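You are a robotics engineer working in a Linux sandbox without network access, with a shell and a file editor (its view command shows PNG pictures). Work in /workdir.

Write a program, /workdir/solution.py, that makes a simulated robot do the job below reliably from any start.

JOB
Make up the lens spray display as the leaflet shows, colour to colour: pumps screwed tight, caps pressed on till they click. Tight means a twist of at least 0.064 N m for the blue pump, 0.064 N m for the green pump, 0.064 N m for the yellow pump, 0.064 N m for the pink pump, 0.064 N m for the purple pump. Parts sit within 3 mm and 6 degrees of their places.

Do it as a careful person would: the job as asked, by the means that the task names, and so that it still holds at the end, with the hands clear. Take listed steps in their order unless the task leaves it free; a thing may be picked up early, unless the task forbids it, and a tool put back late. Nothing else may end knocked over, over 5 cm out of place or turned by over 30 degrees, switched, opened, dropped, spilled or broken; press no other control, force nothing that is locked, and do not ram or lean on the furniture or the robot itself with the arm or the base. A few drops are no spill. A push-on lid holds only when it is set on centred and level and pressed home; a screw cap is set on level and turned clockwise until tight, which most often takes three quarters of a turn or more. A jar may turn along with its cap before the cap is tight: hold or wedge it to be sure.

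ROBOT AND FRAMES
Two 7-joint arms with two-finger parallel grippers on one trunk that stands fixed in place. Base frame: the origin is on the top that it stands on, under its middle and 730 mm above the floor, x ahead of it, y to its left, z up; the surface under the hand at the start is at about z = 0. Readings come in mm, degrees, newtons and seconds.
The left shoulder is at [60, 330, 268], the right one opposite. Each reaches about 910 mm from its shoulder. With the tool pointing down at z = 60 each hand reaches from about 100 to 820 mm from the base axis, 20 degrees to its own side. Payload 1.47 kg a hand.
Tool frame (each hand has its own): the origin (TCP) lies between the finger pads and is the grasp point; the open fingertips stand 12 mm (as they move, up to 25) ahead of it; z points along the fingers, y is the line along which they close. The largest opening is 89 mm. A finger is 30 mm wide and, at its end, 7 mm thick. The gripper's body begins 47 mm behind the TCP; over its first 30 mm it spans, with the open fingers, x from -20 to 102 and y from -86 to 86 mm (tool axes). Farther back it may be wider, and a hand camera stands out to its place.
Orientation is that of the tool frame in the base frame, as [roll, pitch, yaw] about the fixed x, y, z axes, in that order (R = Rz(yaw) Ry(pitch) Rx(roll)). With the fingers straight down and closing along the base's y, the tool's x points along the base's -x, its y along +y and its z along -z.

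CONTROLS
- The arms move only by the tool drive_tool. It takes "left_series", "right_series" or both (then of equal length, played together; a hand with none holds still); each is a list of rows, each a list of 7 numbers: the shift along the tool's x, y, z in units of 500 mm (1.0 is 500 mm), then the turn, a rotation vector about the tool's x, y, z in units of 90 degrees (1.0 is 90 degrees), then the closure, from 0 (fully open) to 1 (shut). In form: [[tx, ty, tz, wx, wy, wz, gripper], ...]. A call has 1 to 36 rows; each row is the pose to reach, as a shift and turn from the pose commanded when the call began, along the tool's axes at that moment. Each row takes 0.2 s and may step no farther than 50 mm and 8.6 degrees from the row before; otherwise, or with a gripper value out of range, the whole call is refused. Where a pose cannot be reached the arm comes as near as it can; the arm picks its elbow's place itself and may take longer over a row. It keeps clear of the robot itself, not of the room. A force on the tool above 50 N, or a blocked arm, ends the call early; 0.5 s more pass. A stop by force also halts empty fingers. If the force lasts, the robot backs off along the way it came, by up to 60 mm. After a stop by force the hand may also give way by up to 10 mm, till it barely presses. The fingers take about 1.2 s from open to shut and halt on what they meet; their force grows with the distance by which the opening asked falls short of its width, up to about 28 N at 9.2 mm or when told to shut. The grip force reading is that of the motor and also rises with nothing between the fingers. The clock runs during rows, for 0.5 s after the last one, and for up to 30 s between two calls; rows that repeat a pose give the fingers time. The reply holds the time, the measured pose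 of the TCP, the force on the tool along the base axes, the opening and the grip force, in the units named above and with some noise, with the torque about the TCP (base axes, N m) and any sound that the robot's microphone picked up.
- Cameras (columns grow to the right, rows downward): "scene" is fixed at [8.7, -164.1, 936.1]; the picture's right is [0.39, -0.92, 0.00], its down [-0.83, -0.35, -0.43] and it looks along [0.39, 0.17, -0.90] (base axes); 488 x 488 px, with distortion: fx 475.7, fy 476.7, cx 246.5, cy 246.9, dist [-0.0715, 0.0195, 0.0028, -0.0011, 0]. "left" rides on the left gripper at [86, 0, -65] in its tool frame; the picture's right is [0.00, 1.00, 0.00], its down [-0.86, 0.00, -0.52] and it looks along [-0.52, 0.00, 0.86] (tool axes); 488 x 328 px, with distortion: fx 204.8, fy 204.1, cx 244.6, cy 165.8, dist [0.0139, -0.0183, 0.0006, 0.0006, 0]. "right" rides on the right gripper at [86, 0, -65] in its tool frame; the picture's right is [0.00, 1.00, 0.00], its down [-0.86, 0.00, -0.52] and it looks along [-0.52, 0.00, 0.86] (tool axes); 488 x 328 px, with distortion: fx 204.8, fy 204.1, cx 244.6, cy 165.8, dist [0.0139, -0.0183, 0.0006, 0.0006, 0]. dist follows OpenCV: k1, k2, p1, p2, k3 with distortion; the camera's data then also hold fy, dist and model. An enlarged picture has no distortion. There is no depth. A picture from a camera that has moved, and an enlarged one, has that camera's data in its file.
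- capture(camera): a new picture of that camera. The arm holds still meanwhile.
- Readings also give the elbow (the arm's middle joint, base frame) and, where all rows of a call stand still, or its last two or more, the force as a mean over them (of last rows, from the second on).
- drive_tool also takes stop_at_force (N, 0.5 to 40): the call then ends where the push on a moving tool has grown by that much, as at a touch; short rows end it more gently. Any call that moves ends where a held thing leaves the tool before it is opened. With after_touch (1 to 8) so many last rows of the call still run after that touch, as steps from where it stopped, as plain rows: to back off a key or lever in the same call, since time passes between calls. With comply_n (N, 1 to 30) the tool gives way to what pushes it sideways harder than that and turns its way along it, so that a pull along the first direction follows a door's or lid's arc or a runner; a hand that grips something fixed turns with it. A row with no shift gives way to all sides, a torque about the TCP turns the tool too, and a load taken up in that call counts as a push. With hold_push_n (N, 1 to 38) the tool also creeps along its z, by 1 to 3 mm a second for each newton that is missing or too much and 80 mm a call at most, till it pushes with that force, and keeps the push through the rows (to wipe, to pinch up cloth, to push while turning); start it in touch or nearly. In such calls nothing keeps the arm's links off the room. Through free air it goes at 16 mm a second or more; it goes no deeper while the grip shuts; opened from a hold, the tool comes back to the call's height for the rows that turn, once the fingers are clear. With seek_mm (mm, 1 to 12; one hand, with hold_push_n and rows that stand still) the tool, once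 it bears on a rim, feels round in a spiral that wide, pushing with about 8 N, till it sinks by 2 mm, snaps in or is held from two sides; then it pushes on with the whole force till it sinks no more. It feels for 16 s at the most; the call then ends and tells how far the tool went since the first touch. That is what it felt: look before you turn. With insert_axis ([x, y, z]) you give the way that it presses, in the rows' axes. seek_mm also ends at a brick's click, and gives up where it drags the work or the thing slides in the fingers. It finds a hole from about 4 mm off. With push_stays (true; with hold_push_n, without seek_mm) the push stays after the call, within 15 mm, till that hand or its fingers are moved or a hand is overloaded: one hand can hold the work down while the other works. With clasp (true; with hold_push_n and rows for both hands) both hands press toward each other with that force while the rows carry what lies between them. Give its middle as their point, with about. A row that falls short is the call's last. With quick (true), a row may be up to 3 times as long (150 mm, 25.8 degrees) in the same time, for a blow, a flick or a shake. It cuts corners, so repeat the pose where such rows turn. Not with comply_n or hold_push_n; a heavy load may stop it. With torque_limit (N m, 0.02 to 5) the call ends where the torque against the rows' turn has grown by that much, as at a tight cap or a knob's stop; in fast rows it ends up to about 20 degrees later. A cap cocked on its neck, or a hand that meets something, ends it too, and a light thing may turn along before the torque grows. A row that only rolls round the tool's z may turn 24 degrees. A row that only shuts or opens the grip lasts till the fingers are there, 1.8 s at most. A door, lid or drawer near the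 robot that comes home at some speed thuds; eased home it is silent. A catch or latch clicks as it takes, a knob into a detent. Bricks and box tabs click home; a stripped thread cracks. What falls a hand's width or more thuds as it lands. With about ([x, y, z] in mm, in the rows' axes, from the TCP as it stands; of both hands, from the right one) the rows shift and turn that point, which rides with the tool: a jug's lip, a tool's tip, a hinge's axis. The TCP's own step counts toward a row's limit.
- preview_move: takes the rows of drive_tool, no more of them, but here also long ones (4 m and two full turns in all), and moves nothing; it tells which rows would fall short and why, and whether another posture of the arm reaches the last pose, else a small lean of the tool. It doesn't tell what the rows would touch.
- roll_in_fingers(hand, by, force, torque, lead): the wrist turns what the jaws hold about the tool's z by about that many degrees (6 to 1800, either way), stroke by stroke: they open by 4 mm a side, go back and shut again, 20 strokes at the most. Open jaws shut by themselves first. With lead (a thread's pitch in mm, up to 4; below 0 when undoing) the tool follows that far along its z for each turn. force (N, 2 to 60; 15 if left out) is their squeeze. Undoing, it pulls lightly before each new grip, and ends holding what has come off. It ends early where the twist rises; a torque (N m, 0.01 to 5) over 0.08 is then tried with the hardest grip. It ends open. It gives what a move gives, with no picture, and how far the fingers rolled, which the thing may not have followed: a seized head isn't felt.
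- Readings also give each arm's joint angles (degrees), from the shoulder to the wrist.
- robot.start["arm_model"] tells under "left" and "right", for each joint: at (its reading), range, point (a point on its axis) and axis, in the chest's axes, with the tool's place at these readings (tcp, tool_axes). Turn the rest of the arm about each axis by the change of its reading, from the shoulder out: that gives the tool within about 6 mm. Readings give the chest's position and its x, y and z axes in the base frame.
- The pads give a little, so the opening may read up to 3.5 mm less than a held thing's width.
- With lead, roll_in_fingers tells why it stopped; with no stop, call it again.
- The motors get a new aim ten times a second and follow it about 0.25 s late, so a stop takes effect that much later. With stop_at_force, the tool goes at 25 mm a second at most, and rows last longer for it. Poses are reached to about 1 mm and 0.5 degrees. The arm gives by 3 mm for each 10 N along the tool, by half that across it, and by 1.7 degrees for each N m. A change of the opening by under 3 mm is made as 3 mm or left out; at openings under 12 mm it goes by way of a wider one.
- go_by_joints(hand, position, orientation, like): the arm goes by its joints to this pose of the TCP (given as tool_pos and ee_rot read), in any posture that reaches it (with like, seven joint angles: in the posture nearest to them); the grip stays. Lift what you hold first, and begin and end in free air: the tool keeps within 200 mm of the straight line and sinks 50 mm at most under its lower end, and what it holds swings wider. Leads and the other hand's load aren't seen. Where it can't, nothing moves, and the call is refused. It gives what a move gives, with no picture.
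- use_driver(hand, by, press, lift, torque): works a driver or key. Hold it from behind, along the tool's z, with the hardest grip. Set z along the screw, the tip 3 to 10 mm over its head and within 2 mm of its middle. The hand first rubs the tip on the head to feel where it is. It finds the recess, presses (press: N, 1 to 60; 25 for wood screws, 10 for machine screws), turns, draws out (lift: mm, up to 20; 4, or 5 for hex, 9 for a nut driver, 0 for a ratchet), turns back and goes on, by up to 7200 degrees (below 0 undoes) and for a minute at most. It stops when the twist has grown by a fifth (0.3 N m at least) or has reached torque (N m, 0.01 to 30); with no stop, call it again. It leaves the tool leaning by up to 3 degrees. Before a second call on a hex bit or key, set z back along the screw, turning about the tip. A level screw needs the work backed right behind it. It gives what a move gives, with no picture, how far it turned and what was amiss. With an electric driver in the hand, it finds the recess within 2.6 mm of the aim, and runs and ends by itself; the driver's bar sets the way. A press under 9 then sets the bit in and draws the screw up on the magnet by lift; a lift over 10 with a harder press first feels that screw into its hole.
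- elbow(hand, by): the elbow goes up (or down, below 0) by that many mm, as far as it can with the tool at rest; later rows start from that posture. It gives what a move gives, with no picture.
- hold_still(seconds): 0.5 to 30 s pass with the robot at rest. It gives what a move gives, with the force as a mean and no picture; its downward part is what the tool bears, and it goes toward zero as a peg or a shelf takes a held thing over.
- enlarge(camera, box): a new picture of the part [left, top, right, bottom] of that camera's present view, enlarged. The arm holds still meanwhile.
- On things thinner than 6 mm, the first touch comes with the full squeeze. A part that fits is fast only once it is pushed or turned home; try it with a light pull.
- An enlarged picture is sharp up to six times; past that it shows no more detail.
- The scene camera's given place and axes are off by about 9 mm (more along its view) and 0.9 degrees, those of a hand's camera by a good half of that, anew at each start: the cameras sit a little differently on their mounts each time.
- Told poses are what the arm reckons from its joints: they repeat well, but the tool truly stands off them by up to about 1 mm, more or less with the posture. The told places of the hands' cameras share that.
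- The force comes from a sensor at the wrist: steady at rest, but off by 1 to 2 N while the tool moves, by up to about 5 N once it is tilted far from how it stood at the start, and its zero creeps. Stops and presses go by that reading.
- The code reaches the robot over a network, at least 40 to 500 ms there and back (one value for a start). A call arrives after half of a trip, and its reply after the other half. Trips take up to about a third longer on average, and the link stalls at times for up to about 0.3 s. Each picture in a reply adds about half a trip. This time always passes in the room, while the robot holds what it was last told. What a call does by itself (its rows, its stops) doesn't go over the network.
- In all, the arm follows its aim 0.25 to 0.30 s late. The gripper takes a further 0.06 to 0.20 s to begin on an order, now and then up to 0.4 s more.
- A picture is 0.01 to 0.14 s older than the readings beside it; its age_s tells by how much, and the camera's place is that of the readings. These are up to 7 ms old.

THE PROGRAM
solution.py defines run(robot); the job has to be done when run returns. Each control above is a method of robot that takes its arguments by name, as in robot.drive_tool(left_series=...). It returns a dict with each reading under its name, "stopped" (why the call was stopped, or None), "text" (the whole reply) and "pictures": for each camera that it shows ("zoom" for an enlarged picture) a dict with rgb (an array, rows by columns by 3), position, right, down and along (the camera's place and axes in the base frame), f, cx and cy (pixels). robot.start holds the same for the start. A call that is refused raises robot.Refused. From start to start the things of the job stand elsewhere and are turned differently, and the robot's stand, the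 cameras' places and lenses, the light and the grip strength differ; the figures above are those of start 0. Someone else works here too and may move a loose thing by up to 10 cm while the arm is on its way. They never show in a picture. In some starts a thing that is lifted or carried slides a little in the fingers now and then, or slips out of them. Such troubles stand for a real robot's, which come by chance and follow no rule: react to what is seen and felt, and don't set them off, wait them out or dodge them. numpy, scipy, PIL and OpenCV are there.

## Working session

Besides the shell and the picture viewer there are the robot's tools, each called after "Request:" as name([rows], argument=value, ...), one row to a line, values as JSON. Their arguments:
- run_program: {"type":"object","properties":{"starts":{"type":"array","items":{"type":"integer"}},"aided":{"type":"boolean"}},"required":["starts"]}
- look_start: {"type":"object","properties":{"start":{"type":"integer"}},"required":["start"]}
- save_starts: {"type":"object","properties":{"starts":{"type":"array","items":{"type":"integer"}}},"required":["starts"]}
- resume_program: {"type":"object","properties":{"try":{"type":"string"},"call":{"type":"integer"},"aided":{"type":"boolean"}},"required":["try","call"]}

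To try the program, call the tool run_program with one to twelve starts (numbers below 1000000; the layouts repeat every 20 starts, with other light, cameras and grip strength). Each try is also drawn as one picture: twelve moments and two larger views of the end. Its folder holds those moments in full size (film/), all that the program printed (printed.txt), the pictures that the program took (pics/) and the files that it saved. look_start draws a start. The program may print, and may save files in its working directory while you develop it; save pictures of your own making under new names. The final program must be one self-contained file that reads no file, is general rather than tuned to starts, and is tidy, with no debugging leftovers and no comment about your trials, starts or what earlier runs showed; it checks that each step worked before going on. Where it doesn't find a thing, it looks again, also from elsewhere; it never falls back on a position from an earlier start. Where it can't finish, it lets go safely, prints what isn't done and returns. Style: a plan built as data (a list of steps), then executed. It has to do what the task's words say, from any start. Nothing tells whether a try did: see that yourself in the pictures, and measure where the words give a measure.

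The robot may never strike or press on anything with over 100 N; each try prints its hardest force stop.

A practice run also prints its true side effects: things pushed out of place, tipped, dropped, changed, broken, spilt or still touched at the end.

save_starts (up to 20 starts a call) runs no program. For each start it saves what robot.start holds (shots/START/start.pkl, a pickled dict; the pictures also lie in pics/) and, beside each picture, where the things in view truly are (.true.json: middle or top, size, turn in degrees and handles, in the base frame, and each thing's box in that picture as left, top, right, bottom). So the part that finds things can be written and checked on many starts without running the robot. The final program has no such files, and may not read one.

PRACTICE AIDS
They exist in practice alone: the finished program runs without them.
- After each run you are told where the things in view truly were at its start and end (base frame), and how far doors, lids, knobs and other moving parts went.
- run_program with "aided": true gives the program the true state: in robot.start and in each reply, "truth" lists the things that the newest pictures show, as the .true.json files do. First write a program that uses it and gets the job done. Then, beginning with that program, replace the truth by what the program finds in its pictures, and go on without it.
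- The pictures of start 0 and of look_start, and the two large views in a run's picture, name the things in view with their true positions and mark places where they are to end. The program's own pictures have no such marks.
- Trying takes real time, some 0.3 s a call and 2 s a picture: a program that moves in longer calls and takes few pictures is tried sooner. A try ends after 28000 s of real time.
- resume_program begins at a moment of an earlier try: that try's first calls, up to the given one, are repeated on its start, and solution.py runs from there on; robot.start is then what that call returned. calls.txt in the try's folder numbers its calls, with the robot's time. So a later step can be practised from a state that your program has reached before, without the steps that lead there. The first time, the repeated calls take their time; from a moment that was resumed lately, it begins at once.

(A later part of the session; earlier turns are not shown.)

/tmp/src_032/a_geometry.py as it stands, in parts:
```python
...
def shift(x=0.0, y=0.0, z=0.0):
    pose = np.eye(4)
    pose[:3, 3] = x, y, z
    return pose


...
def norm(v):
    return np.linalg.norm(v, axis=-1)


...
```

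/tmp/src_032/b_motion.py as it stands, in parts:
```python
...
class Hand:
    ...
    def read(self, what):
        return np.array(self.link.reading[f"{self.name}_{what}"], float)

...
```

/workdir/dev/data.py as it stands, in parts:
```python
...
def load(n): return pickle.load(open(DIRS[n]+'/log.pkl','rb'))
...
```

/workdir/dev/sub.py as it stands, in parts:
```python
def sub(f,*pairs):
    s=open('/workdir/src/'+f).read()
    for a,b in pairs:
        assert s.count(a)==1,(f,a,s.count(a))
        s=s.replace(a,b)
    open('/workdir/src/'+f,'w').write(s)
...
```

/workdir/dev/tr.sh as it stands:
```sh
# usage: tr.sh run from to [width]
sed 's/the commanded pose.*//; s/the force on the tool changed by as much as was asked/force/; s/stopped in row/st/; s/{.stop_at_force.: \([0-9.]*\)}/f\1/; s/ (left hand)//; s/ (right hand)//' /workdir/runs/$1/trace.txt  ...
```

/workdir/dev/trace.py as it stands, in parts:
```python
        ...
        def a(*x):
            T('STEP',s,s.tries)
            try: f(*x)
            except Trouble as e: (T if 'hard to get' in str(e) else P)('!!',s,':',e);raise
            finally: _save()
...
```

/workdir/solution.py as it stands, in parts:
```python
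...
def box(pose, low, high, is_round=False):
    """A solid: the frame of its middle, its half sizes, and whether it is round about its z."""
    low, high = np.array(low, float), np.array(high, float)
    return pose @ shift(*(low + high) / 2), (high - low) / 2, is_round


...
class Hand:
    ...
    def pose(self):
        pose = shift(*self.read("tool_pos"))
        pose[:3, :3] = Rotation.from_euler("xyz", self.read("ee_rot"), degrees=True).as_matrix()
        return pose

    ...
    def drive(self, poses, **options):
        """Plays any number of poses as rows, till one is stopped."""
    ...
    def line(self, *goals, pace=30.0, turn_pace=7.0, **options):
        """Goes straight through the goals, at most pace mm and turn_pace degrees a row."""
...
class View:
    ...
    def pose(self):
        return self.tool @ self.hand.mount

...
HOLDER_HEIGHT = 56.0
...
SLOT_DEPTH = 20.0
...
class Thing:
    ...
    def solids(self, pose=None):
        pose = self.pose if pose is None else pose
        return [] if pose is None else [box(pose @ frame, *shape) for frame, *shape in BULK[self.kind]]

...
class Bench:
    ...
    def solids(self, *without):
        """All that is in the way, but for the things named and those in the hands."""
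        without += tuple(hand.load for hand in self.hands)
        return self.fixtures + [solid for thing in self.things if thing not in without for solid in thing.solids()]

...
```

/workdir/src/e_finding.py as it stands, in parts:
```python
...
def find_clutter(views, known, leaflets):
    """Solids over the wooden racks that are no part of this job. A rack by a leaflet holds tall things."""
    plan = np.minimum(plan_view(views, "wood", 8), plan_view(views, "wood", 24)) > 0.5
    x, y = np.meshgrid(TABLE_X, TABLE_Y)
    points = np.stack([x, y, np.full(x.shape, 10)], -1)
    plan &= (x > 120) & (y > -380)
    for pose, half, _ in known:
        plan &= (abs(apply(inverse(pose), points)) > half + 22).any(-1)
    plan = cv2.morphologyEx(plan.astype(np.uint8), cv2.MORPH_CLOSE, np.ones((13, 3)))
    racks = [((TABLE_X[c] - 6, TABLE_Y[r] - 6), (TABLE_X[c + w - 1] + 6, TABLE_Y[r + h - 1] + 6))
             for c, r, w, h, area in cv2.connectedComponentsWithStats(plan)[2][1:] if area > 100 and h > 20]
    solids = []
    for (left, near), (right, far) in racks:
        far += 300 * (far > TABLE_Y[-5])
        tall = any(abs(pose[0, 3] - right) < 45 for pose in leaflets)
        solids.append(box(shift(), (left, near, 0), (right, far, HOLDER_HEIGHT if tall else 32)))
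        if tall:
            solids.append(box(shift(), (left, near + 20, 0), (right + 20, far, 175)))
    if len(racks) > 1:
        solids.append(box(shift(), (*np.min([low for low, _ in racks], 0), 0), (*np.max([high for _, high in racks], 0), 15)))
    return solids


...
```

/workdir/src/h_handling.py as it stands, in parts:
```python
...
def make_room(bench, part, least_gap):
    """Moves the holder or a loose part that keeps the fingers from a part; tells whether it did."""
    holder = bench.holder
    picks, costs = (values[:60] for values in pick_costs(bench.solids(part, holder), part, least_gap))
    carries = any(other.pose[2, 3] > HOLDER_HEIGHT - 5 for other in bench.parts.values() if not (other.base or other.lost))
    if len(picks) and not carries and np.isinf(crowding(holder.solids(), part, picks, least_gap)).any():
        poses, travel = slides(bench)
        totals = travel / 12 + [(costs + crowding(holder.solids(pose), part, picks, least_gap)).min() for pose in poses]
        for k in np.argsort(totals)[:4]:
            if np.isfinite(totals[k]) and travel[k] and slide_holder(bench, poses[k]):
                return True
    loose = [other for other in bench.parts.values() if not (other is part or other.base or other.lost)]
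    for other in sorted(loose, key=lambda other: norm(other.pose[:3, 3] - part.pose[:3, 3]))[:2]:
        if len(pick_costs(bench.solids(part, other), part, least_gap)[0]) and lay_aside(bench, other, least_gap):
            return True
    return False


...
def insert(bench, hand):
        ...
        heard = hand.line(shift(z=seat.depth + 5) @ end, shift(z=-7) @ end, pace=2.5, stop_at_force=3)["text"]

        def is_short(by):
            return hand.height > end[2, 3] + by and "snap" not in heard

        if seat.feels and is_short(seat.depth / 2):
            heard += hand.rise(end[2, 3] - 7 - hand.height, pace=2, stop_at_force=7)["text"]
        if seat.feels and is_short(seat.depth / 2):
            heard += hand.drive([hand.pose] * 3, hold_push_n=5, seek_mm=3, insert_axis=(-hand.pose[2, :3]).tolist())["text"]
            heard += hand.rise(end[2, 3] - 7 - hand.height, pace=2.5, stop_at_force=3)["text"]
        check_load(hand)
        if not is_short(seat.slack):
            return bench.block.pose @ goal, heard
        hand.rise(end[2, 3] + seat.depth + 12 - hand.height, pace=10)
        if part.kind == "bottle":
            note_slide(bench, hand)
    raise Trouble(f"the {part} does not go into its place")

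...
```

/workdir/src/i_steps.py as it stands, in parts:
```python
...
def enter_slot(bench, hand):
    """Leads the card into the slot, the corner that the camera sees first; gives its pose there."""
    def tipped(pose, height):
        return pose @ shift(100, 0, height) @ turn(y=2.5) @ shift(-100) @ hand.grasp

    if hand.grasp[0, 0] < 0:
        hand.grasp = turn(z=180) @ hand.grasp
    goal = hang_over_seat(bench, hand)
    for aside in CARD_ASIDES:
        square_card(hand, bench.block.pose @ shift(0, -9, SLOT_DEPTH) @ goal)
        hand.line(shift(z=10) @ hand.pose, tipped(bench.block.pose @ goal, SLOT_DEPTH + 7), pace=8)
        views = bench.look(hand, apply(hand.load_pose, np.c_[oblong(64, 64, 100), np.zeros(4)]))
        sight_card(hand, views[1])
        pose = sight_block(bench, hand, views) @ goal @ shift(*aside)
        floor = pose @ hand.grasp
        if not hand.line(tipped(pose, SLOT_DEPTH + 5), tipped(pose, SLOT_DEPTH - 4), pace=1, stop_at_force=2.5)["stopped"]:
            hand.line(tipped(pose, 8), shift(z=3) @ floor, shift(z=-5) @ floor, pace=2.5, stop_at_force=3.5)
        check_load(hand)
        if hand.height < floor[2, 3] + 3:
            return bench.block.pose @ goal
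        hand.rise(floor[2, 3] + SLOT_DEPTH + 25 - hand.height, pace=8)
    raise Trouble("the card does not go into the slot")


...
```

```bash
cd /workdir; sh dev/tr.sh 033_start72 490 560 190; python3 - <<'E'
import pickle
L=pickle.load(open('/workdir/runs/033_start72/log.pkl','rb'))
for i in (518,519,520): print(i,L[i][0],{k:v for k,v in L[i][1].items() if 'series' not in k},L[i][2]['text'][:700] if 'text' in L[i][2] else '')
E
```

```text
 491  936.9   refind block 0.67 1 [ 0.8 -0.   0.  -0.  -0.   0.2]  
 491  936.9   sight [-0.1  0.1  0.6 -0.  -0.   0. ]
 492  942.2     l drive f4 [399.2 -32.6 149.9] w 20.00 F [ 0.2  0.  -0.2] M [-0.01, 0.02, 0.01] []
 494  942.2   refind block 0.64 2 [ 0.1 -0.   0.  -0.   0.   0. ]  
 494  942.2   sight [-0.1 -0.   0.5 -0.2  0.2 -0.1]
 495  947.0     l drive f3 [399.1 -31.6 123.5] w 20.00 F [0.  0.2 1.1] M [-0.03, 0.0, 0.01] ["st 14: force; 
 496  949.3     l drive f10 [400.  -32.6 122.6] w 20.00 F [-0.3  0.5  0.4] M [0.02, 0.05, 0.0] ['heard: snap', "st 9: force; 
 500  952.1   refind block 0.63 2 [ 0.2  0.   0.   0.   0.  -0.1]  
 500  952.1   sight [-0.1  0.1  0.4  0.   0.1 -0. ]
 500  952.1   offset green cap 0.59 -1.39 None None
 500  952.1 STEP put holder back 1
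 500  952.1 slide [  6.9 158.8]
 500  952.1 TAKE holder right lean 0 0 at [ 497.9 -239.    -0. ]
 505  958.8   refind holder 0.88 2 [-0.4  0.1  0.   0.  -0.   0. ]  
 506  964.3     r drive f5 [ 497.5 -239.9   55.7] w 68.00 F [-0.2 -0.1  0.1] M [0.03, -0.04, 0.01] []
 507  966.5   gripped 44.00 [ 0.5  0.  -0.3  0.   0.   0. ]
 509  974.5     r drive f7 [505.4 -80.7  59.5] w 44.00 F [-0.3 -0.3 -4.6] M [0.05, -0.05, 0.01] []
 513  978.3   refind holder 0.78 1 [ 0.  -0.3  0.   0.  -0.  -0.7]  
 513  978.3 STEP slot card (card) 1
 513  978.3 TAKE card right lean 0 0 at [ 271.2 -310.7    3. ]
 517  982.8   refind card 0.83 2 [-0.4 -0.4 -0.  -0.   0.  -0. ]  
 518  988.1     r drive f5 [ 316.4 -312.3  147.3] w 26.70 F [-0.1 -0.1  0.1] M [0.02, -0.02, 0.01] []
 519  989.9   gripped 2.70 [-0.2  0.   0.2  0.   0.   0. ]
 520  991.2     r drive {} [ 316.  -311.8  246.8] w 0.00 F [-0.7 -0.2 -0.1] M [0.01, -0.09, 0.0] ['st 4: the held thing left the tool; 
 520  991.2 !! slot card (card) : st 4: the held thing left the tool; 
 520  991.2 recover
 521  992.5 search ['card']
 531 1001.7   watch card 0.38 6 [0. 0. 0. 0. 0. 0.] LOST 
 539 1016.1   watch card 0.37 9 [0. 0. 0. 0. 0. 0.] LOST 
 544 1024.6 STEP slot card (card) 2
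 544 1024.6 TAKE card right lean 0 0 at [ 272.3 -310.4    3. ]
 548 1031.5   refind card 0.76 2 [ 0.3 -0.4  0.  -0.   0.   0.1]  
 549 1036.8     r drive f5 [ 317.  -312.7  147.9] w 27.30 F [-0.2 -0.3  0.2] M [0.04, -0.03, 0.01] []
 550 1038.5   gripped 2.70 [-0.   0.  -0.4  0.   0.   0. ]
 554 1044.0   refind block 0.49 1 [-0.7  1.6 -0.   0.  -0.  -0.7]  
 554 1044.0   sight [ 0.   0.1  0.   0.3 -0.1  0. ]
 555 1047.9     r drive f4 [ 428.1 -126.8  198.1] w 2.70 F [ 0.  -0.2 -0.4] M [0.02, 0.0, 0.0] []
 556 1051.9     r drive f10 [ 428.5 -126.6  172.9] w 2.70 F [-0.5 -0.9  0.6] M [-0.07, -0.03, -0.02] ["st 17: force; 
 556 1051.9   squared [0.  0.  0.3 0.  0.  0. ] None
 559 1053.4   corner [ 0.3 -0.1  0.  -0.   0.  -0. ] 
 559 1053.4   refind block 0.56 2 [-0.4 -1.6  0.   0.   0.   0.6]  
 559 1053.4   sight [-0.1 -0.2  0.2 -0.   0.2  0.1]
 560 1057.3     r drive f2.5 [ 436.3 -131.9  171.5] w 2.70 F [ 0.  -0.6 -0.7] M [0.08, -0.04, 0.0] []
518 drive_tool {} t: 989.9
left_tool_pos: [330.1, 326.2, 321.3]
left_ee_rot: [-179.7, -10.0, 89.9]
left_contact_force: [0.1, 0.3, -0.1]
left_mean force: [-0.04, 0.36, -0.17]
left_moment: [-0.03, 0.01, 0.01]
left_gripper_width: 35.9
left_gripper_force: 0.1
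left_joint angles: [34.2, -42.5, -16.5, 135.4, -20.2, 90.1, 112.9]
left_elbow: [-65.0, 432.9, 518.0]
right_tool_pos: [316.3, -312.5, 147.2]
right_ee_rot: [-179.7, 0.1, -2.8]
right_contact_force: [0.1, -0.8, -0.1]
right_mean force: [-0.11, -0.55, 0.09]
right_moment: [-0.04, 0.02, 0.02]
right_gripper_width: 2.7
right_gripper_force: 25.0
right_joint angles: [28.5, -42.3, -25.6, 163.5, -19.8, 57.6, 22.8]
right_elbow: [-72.0, -426.9, 517.1]
right joints allow a t
519 drive_tool {} t: 991.2
left_tool_pos: [330.1, 326.2, 321.3]
left_ee_rot: [-179.7, -10.0, 89.9]
left_contact_force: [0.0, 0.2, -0.2]
left_moment: [-0.01, -0.01, 0.0]
left_gripper_width: 35.9
left_gripper_force: 0.1
left_joint angles: [34.2, -42.5, -16.5, 135.4, -20.2, 90.1, 112.9]
left_elbow: [-65.0, 432.9, 518.0]
right_tool_pos: [316.0, -311.8, 246.8]
right_ee_rot: [-179.5, -0.1, -2.8]
right_contact_force: [-0.7, -0.2, -0.1]
right_moment: [0.01, -0.09, 0.0]
right_gripper_width: 0.0
right_gripper_force: 22.7
right_joint angles: [30.8, -48.7, -20.9, 150.4, -15.5, 76.6, 23.1]
right_elbow: [-92.0, -442.1, 497.9]
right joints allow a turn about the tool's z of: [250.0, -260.0]
chest position: [-0.2, -0.2, 267.
520 drive_tool {} t: 992.5
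left_tool_pos: [330.1, 326.2, 321.3]
left_ee_rot: [-179.7, -10.0, 89.9]
left_contact_force: [-0.2, 0.5, -0.1]
left_mean force: [-0.01, 0.34, -0.21]
left_moment: [-0.06, -0.03, 0.0]
left_gripper_width: 35.9
left_gripper_force: 0.0
left_joint angles: [34.2, -42.5, -16.5, 135.4, -20.2, 90.1, 112.9]
left_elbow: [-65.0, 432.9, 518.0]
right_tool_pos: [316.3, -311.8, 246.7]
right_ee_rot: [-179.6, 0.1, -2.8]
right_contact_force: [-0.3, -0.3, -0.4]
right_mean force: [-0.26, -0.3, -0.26]
right_moment: [0.04, -0.05, 0.0]
right_gripper_width: 10.0
right_gripper_force: 0.1
right_joint angles: [30.8, -48.5, -20.9, 150.3, -15.5, 76.7, 23.0]
right_elbow: [-90.9, -442.1, 499.1]
right joints allow a 
```

```bash
cd /workdir; grep -H "held thing left" runs/*/trace.txt | grep '!!' | cut -c6-90 | awk -F: '{print $1,$2}' | sed 's/.trace.txt//' | head -50; ls runs | wc -l
```

```text
027_start50   43   96.5 !! seat bottle (blue bottle) 
033_start72  520  991.2 !! slot card (card) 
103
```

```bash
cd /workdir; cat src/[a-z]_*.py > /tmp/final.py; python3 - <<'E'
import ast,re,collections
s=open('/tmp/final.py').read();t=ast.parse(s)
use=collections.Counter()
for n in ast.walk(t):
    if isinstance(n,ast.Name) and isinstance(n.ctx,ast.Load):use[n.id]+=1
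    if isinstance(n,ast.Attribute) and isinstance(n.ctx,ast.Load):use[n.attr]+=1
defs=set()
for n in ast.walk(t):
    if isinstance(n,(ast.FunctionDef,ast.ClassDef)):defs.add(n.name)
    if isinstance(n,(ast.Import,ast.ImportFrom)):defs|={(a.asname or a.name) for a in n.names}
    if isinstance(n,ast.Name) and isinstance(n.ctx,ast.Store):defs.add(n.id)
    if isinstance(n,ast.Attribute) and isinstance(n.ctx,ast.Store):defs.add(n.attr)
    if isinstance(n,ast.arg):defs.add(n.arg)
print([d for d in defs if not use[d]])
print([(i+1,len(l)) for i,l in enumerate(s.split('\n')) if len(l)>122])
E
cat src/a_geometry.py; sed -n 1,150p src/b_motion.py
```

```text
['field', '__init__', 'least_squares', 'run', 'linear_sum_assignment', '__str__', 'map_coordinates', '__add__', '_']
[(1098, 126), (1726, 123), (1834, 124), (2047, 123)]
"""Makes up the lens spray display: bottles, pumps, caps and header card.

Lengths are in mm, angles in degrees, forces in N. A pose is a 4 x 4 matrix in the base frame.
"""
from collections import Counter
from dataclasses import dataclass, field
from functools import lru_cache
from itertools import islice, product

import cv2
import numpy as np
from scipy.ndimage import gaussian_filter1d, map_coordinates
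from scipy.optimize import least_squares, linear_sum_assignment
from scipy.spatial.transform import Rotation

HANDS = ("left", "right")
COLOURS = ("blue", "green", "yellow", "pink", "purple")


class Trouble(Exception):
    """A step did not go as planned; it may be tried again."""


# ---------------------------------------------------------------- poses

def shift(x=0.0, y=0.0, z=0.0):
    pose = np.eye(4)
    pose[:3, 3] = x, y, z
    return pose


def turn(x=0.0, y=0.0, z=0.0):
    """The turn by a rotation vector."""
    pose = np.eye(4)
    pose[:3, :3] = Rotation.from_rotvec([x, y, z], degrees=True).as_matrix()
    return pose


def inverse(pose):
    return np.linalg.inv(pose)


def apply(pose, points):
    return np.asarray(points, float) @ pose[:3, :3].T + pose[:3, 3]


def apply_all(poses, points):
    return points @ poses[:, :3, :3].transpose(0, 2, 1) + poses[:, None, :3, 3]


def rotvec(pose):
    return Rotation.from_matrix(pose[..., :3, :3]).as_rotvec(degrees=True)


def norm(v):
    return np.linalg.norm(v, axis=-1)


def heading(v):
    return float(np.degrees(np.arctan2(v[1], v[0])))


def lean(pose):
    """How far the pose's z is from upright."""
    return float(np.degrees(np.arccos(np.clip(pose[2, 2], -1, 1))))


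def roll_pitch_yaw(pose):
    yaw, pitch = heading(pose[:, 0]), heading((norm(pose[:2, 0]), -pose[2, 0]))
    return [heading((turn(y=-pitch) @ turn(z=-yaw) @ pose)[1:3, 1]), pitch, yaw]


def wrap(angle, period=360.0):
    return (angle + period / 2) % period - period / 2


def flat(x, y, yaw=0.0, z=0.0):
    return shift(x, y, z) @ turn(z=yaw)


def between(a, b, part):
    """The pose that lies a part of the way from a to b."""
    step = inverse(a) @ b
    return a @ shift(*step[:3, 3] * part) @ turn(*rotvec(step) * part)


def differ(a, b, mm, degrees):
    step = inverse(a) @ b
    return norm(step[:3, 3]) > mm or norm(rotvec(step)) > degrees


def aim(yaw=0.0, tilt=0.0):
    """Fingers down, camera looking toward yaw; tilt swings the fingers toward the camera's side."""
    return turn(z=yaw) @ turn(y=180 + tilt)


# ---------------------------------------------------------------- the arms

FULL_OPENING = 89.0
CAMERA_PLACE = np.array([86.0, 0, -65])

# Spheres round the links of the outstretched arm: link, x, y, z from the shoulder, radius.
LINK_SPHERES = np.array(
    [(0, 0, 0, z, 50) for z in (-235, -195, -155, -115)]
    + [(1, 0, 0, z, 50) for z in (-75, -35, 0)]
    + [(2, 0, y, z, 48) for y, z in ((45, 0), (85, 0), (85, 55), (80, 110), (40, 110), (0, 110), (0, 155))]
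    + [(3, x, 0, z, 48) for x, z in ((0, 200), (25, 245), (52, 293))]
    + [(4, x, y, z, 45) for x, y, z in ((52, -45, 293), (52, -85, 293), (15, -85, 335), (-25, -80, 380),
                                       (-25, -40, 380), (-25, 0, 380), (-25, 0, 425))]
    + [(5, -25, y, z, r) for y, z, r in ((0, 470, 42), (-25, 515, 38), (-60, 550, 34), (-70, 590, 34), (-60, 635, 42))]
    + [(6, x, 0, z, 43) for x, z in ((-25, 635), (-65, 635), (-101, 610), (-101, 650), (-101, 690))]
    + [(7, -101, 0, 730, 42)], float)


def fingertip(width):
    """How far the fingertips stand ahead of the TCP at this opening."""
    return float(np.sqrt(55.0 ** 2 - (width / 2 - 8.9) ** 2) - 30.0)


@lru_cache(maxsize=None)
def hand_spheres(width):
    """Spheres that fill the gripper at this opening: x, y, z in the tool frame, radius."""
    tip, pad = fingertip(width), width / 2
    knuckle = np.array([pad + 11, tip - 46])
    elbow = np.array([np.interp(width, (0, 40, 89), (40, 61, 78)), np.interp(width, (0, 40, 89), (-46, -48, -65))])
    half = [(x, pad + 3.5, tip - z, 3.5) for x in np.linspace(-12.5, 12.5, 5) for z in (3.5, 9, 16, 24, 32, 39)]
    half += [(x, pad + y, tip - 0.5, 0.5) for x in (-14.5, 14.5) for y in (0.5, 6.5)]
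    half += [(x, pad + 9, tip - z, 4.5) for x in (-4, 4) for z in (13, 21, 29, 37)]
    half += [(x, *knuckle, 8) for x in (-8, 8)]
    half += [(0, *(knuckle + (elbow - knuckle) * k), 9) for k in (0.33, 0.66, 1.0)]
    half += [(0, (elbow[0] + 50) / 2, elbow[1] - 14, 10), (0, 33, -66, 23), (0, 28, -95, 29), (0, 15, -125, 36)]
    half += [(-45, 7, z, 17) for z in (-88, -108)]
    middle = [(0, 0, -66, 23), (0, 0, -95, 29), (91, 0, -79, 24), (50, 0, -110, 9), (66, 0, -100, 9)]
    return np.array(half + [(x, -y, z, r) for x, y, z, r in half] + middle, float)


class Arm:
    """Forward and inverse kinematics of one arm, for many postures at once."""

    def __init__(self, model, chest):
        axes = np.array(model["axis"]) @ chest[:3, :3].T
        axes /= norm(axes)[:, None]
        points = apply(chest, model["point"])
        self.set_joints(axes, points)
        upright = self.links(-np.array([model["at"]]))[0]
        tool = chest @ shift(*model["tcp"])
        tool[:3, :3] = Rotation.from_matrix(chest[:3, :3] @ np.transpose(model["tool_axes"])).as_matrix()
        self.tool_upright = upright[7] @ tool
        self.set_joints(np.einsum("jab,jb->ja", upright[:7, :3, :3], axes),
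                        np.array([apply(link, point) for link, point in zip(upright, points)]))
        self.low, self.high = np.transpose(model["range"])
        self.shoulder = self.points[0]
        self.side = np.sign(self.shoulder[1] - chest[1, 3])
        self.sphere_link = LINK_SPHERES[:, 0].astype(int)
        self.sphere_centres = self.shoulder + LINK_SPHERES[:, 1:4] * (1, -self.side, 1) @ chest[:3, :3].T

    def set_joints(self, axes, points):
        self.axes, self.points = axes, points
        self.twists = np.zeros((7, 4, 4))
        self.twists[:, :3, :3] = np.cross(np.eye(3), axes[:, None])
        self.twists[:, :3, 3] = np.cross(points, axes)

    def links(self, joints):
        """For each posture, how the base and the seven links have moved from the outstretched arm."""
        angles = np.radians(joints)[..., None, None]
        steps = np.eye(4) + np.sin(angles) * self.twists + (1 - np.cos(angles)) * (self.twists @ self.twists)
        chain = [np.broadcast_to(np.eye(4), (len(joints), 4, 4))]
        for j in range(7):
            chain.append(chain[-1] @ steps[:, j])
        return np.stack(chain, 1)

    def tool(self, joints):
        return self.links(joints)[:, 7] @ self.tool_upright

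    def spheres(self, joints):
        """The centres of the link spheres, and the tool's pose, for each posture."""
        links = self.links(joints)
        moved = links[:, self.sphere_link]
        centres = np.einsum("nsab,sb->nsa", moved[..., :3, :3], self.sphere_centres) + moved[..., :3, 3]
        return centres, links[:, 7] @ self.tool_upright

    def slack(self, joints):
        """How far each posture is from the nearest end of a joint's range."""
        return np.minimum(joints - self.low, self.high - joints).min(-1)

    def solve(self, poses, seeds, rounds=40, ease=0.0):
        """Postures near the seeds that reach the poses, and which of them do. Ease leads off the joints' ends."""
        joints = np.array(seeds, float)
        middle, span = (self.low + self.high) / 2, (self.high - self.low) / 2
        for k in range(rounds + 1):
            links = self.links(joints)
            tool = links[:, 7] @ self.tool_upright
            error = np.c_[(poses[..., :3, 3] - tool[:, :3, 3]) / 300,
                          np.radians(rotvec(poses[..., :3, :3] @ tool[:, :3, :3].transpose(0, 2, 1)))]
            if k == rounds:
                return joints, norm(error) < 2e-3
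            axes = np.einsum("njab,jb->nja", links[:, :7, :3, :3], self.axes)
            points = np.einsum("njab,jb->nja", links[:, :7, :3, :3], self.points) + links[:, :7, :3, 3]
            jacobian = np.concatenate([np.cross(axes, tool[:, None, :3, 3] - points) / 300, axes], 2)
            pull = -ease * ((joints - middle) / span) ** 5 * (k < rounds - 6)
            error -= np.einsum("nja,nj->na", jacobian, pull)
            gram = jacobian.transpose(0, 2, 1) @ jacobian + 1e-3 * np.eye(6)
            step = np.degrees((jacobian @ np.linalg.solve(gram, error[..., None]))[..., 0] + pull)
            step /= np.maximum(1, abs(step).max(1) / 25)[:, None]
            joints = np.clip(joints + step, self.low + 2, self.high - 2)


# ---------------------------------------------------------------- keeping clear

LINK_MARGIN = 8.0
TRAVEL_MARGIN = 14.0
JOINT_SLACK = 8.0
LEAST_WRIST_BEND = 15.0
MOST_LEAN_OF_BOTTLE = 25.0


def box(pose, low, high, is_round=False):
    """A solid: the frame of its middle, its half sizes, and whether it is round about its z."""
    low, high = np.array(low, float), np.array(high, float)
    return pose @ shift(*(low + high) / 2), (high - low) / 2, is_round


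# The camera mast on the trunk.
MAST = [box(shift(), (-45, -45, 0), (45, 45, 90)), box(shift(), (-135, -27, 70), (78, 27, 118)),
        box(shift(-25, 0, 110) @ turn(y=-14), (-32, -18, 0), (32, 18, 900))]
# The arms' pedestals, as wide as the robot takes them to be when it keeps clear of itself.
PEDESTALS = [box(shift(73, y), (-radius, -radius, 0), (radius, radius, top), is_round=True)
             for y in (-333, 333) for radius, top in ((70, 95), (60, 330))]
WRIST = np.array([[0, 0, -150, 54.0]])
NO_ARM = np.array([[0, 0, 5000, 1.0]])


class Space:
    """The room as one arm meets it, with a given opening and load."""

    def __init__(self, arm, solids, other_arm, width, load=None):
        self.arm, self.other_arm = arm, other_arm
        poses, self.halves, self.is_round = map(np.array, zip(*solids))
        self.frames = inverse(poses)
        reach = np.einsum("nab,nb->na", abs(poses[:, :3, :3]), self.halves)
        self.lows, self.highs = poses[:, :3, 3] - reach, poses[:, :3, 3] + reach
        self.hand = hand_spheres(round(width))
        if load is not None:
            self.hand = np.vstack([self.hand, load])
        self.bulky = (self.hand[:, 3] > 8) | (np.arange(len(self.hand)) % 7 == 0)

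    def room_gap(self, centres, radii):
        """For each set of spheres, the least gap to the table and the solids; 40 stands for ample."""
        points, radii = centres.reshape(-1, 3), np.tile(radii, len(centres))
        gaps = np.minimum((points[:, 2] - radii) * np.where(radii < 5, 4, 1), 40.0)
        low, high = points - radii[:, None] - 40, points + radii[:, None] + 40
        for k in np.flatnonzero(((self.lows < high.max(0)) & (self.highs > low.min(0))).all(1)):
            near = np.flatnonzero((low[:, 2] < self.highs[k, 2]) & (high[:, 1] > self.lows[k, 1])
                                  & (low[:, 1] < self.highs[k, 1]) & (high[:, 0] > self.lows[k, 0])
                                  & (low[:, 0] < self.highs[k, 0]))
            local = abs(apply(self.frames[k], points[near]))
            if self.is_round[k]:
                local[:, 0], local[:, 1] = norm(local[:, :2]), 0
            out = local - self.halves[k]
            distance = norm(np.maximum(out, 0)) + np.minimum(out.max(1), 0)
            gaps[near] = np.minimum(gaps[near], distance - radii[near])
        return gaps.reshape(len(centres), -1).min(1)

    @staticmethod
    def sphere_gap(a, a_radii, b, b_radii):
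        square = (a * a).sum(-1)[..., None] + (b * b).sum(-1)[..., None, :] - 2 * a @ np.swapaxes(b, -1, -2)
        return (np.sqrt(np.maximum(square, 0)) - a_radii[:, None] - b_radii).min((-1, -2))

    def hand_centres(self, poses):
        return apply_all(poses, self.hand[:, :3])

    def hand_gap(self, poses):
        centres = self.hand_centres(np.asarray(poses))
        to_other = self.sphere_gap(centres[:, self.bulky], self.hand[self.bulky, 3],
                                   self.other_arm[:, :3], self.other_arm[:, 3])
        return np.minimum(self.room_gap(centres, self.hand[:, 3]), to_other - LINK_MARGIN)

    def link_gap(self, joints):
        """The least gap of the links to the room, to the other arm and to their own arm, less a margin."""
        centres, tool = self.arm.spheres(joints)
        link, radii = self.arm.sphere_link, LINK_SPHERES[:, 4]
        moving, outer, inner = link >= 3, link >= 6, link <= 3
        hand, hand_radii = self.hand_centres(tool)[:, self.bulky], self.hand[self.bulky, 3]
        forearm = (link == 4) | (link == 5)
        return np.min([
            self.room_gap(centres[:, moving], radii[moving]) - LINK_MARGIN,
            self.sphere_gap(centres, radii, self.other_arm[:, :3], self.other_arm[:, 3]) - 20,
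            self.sphere_gap(centres[:, outer], radii[outer], centres[:, inner], radii[inner]),
            self.sphere_gap(centres[:, forearm], radii[forearm], centres[:, link <= 1], radii[link <= 1]),
            self.sphere_gap(centres[:, link == 5], radii[link == 5], centres[:, link == 2], radii[link == 2]) + 10,
            self.sphere_gap(hand, hand_radii, centres[:, link <= 5], radii[link <= 5]) - LINK_MARGIN], 0)

    def follow(self, joints, poses):
        """Leads postures along straight moves through the poses: where they end, and their least slack."""
        slack = self.arm.slack(joints)
        for a, b in zip(poses, poses[1:]):
            step = inverse(a) @ b
            parts = int(max(norm(step[:3, 3]) / 35, norm(rotvec(step)) / 20)) + 1
            for k in range(1, parts + 1):
                if not (slack > 0).any():
                    return joints, slack
                before = joints
                joints, reached = self.arm.solve(between(a, b, k / parts), joints, rounds=4)
                smooth = abs(joints - before).max(1) < 32
                slack = np.where(reached & smooth & (self.link_gap(joints) > 0),
                                 np.minimum(slack, self.arm.slack(joints)), -1)
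        return joints, slack

    def postures(self, poses, near):
        """Postures at the first pose from which the arm can go straight through the others, best first."""
        natural = np.array([[50, -20, -20, 120, -10, 75, 0], [75, -35, -50, 125, -25, 85, 0],
                            [10, -20, 25, 125, 10, 75, 0], [40, 20, 0, 90, 0, 70, 0],
                            [100, -50, -75, 130, -50, 90, 0], [-20, -55, 65, 135, 45, 90, 0],
                            [50, -10, -20, 130, -70, 50, 0], [50, -10, 0, 130, 70, 50, 0],
                            [0, -60, 0, 150, 0, 100, 0], [95, 20, -10, 100, 0, 70, 0]], float)
        seeds = np.vstack([near, near] + [natural + (0, 0, 0, 0, 0, 0, roll) for roll in (-120, 0, 120)])
        seeds[1, 6] *= -1
        joints, reached = self.arm.solve(poses[0], seeds, rounds=28, ease=0.12)
        joints = joints[reached & (joints[:, 5] > LEAST_WRIST_BEND)]
        if len(joints):
            joints = joints[self.link_gap(joints) > 4]
        if not len(joints):
            return joints
        _, slack = self.follow(joints, poses)
        odd = (abs(joints - natural[0]) * (0.5, 0.6, 0.6, 0.3, 0.6, 0.3, 0.1)).sum(1)
        cost = odd + 0.25 * abs(joints - near).max(1) + 4 * np.maximum(0, 30 - slack)
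        cost += 4 * np.maximum(0, 30 - abs(joints[:, 5]))
        good = slack > JOINT_SLACK
        return joints[good][np.argsort(cost[good])]

    def route(self, start, goal, rng, upright=None):
        """Postures between which the joints can go straight from start to goal, or None.

        Upright is a direction in the tool frame that has to keep pointing up."""
        arm = self.arm
        ends = np.array([start, goal])
        margin = min(TRAVEL_MARGIN, 0.7 * self.hand_gap(arm.tool(ends)).min() - 0.5)
        link_margin = min(0.0, self.link_gap(ends).min() - 2)

        def clear(joints):
            tool = arm.tool(joints)
            far = np.minimum(*(norm(tool[:, :3, 3] - end[:3, 3]) for end in arm.tool(ends)))
            good = self.hand_gap(tool) > np.minimum(TRAVEL_MARGIN, margin + 0.15 * far)
            if upright is not None:
                good &= tool[:, 2, :3] @ upright > np.cos(np.radians(MOST_LEAN_OF_BOTTLE))
            return good & (self.link_gap(joints) > link_margin)

        def free(a, b):
            line = np.linspace(a, b, int(abs(b - a).max() / 1.5) + 3)[1:-1]
            return all(clear(line[k::4]).all() for k in (2, 0, 1, 3) if len(line[k::4]))

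        nodes, known = ends, {}
        for spread in (None, 0, 15, 35, 60):
            if spread is not None:
                parts = np.r_[0, 0, 0, 1, 1, 1, rng.random(24)][:, None]
```

```bash
cd /workdir; cat > /tmp/e3.py <<'E'
exec(open('/workdir/dev/sub.py').read())
sub('a_geometry.py',('import dataclass, field','import dataclass'),('gaussian_filter1d, map_coordinates','gaussian_filter1d'),('from scipy.optimize import least_squares, linear_sum_assignment\n',''))
sub('e_finding.py',('''        solids.append(box(shift(), (*np.min([low for low, _ in racks], 0), 0), (*np.max([high for _, high in racks], 0), 15)))
''','''        solids.append(box(shift(), (*np.min(racks, (0, 1)), 0), (*np.max(racks, (0, 1)), 15)))
'''))
sub('h_handling.py',('''    carries = any(other.pose[2, 3] > HOLDER_HEIGHT - 5 for other in bench.parts.values() if not (other.base or other.lost))
''','''    loose = [other for other in bench.parts.values() if not (other.base or other.lost)]
    carries = any(other.pose[2, 3] > HOLDER_HEIGHT - 5 for other in loose)
'''),('''    loose = [other for other in bench.parts.values() if not (other is part or other.base or other.lost)]
    for other in sorted(loose, key=lambda other: norm(other.pose[:3, 3] - part.pose[:3, 3]))[:2]:
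''','''    loose.sort(key=lambda other: norm(other.pose[:3, 3] - part.pose[:3, 3]))
    for other in [other for other in loose if other is not part][:2]:
'''),
('''            heard += hand.drive([hand.pose] * 3, hold_push_n=5, seek_mm=3, insert_axis=(-hand.pose[2, :3]).tolist())["text"]
''','''            down = (-hand.pose[2, :3]).tolist()
            heard += hand.drive([hand.pose] * 3, hold_push_n=5, seek_mm=3, insert_axis=down)["text"]
'''))
sub('i_steps.py',('''        if not hand.line(tipped(pose, SLOT_DEPTH + 5), tipped(pose, SLOT_DEPTH - 4), pace=1, stop_at_force=2.5)["stopped"]:
''','''        entry = tipped(pose, SLOT_DEPTH + 5), tipped(pose, SLOT_DEPTH - 4)
        if not hand.line(*entry, pace=1, stop_at_force=2.5)["stopped"]:
'''))
E
python3 /tmp/e3.py; cat dev/build.sh; sh dev/build.sh; python3 -c "import ast;ast.parse(open('solution.py').read())"; cat src/[a-z]_*.py | awk 'length>121{print NR": "length}'; mkdir -p /tmp/src_034; cp src/*.py /tmp/src_034/
```

```text
cd /workdir; cat src/[a-z]_*.py dev/trace.py > solution.py; [ -n "$1" ] && echo "$1" >> solution.py; python3 -c "exec(open('solution.py').read())"
```

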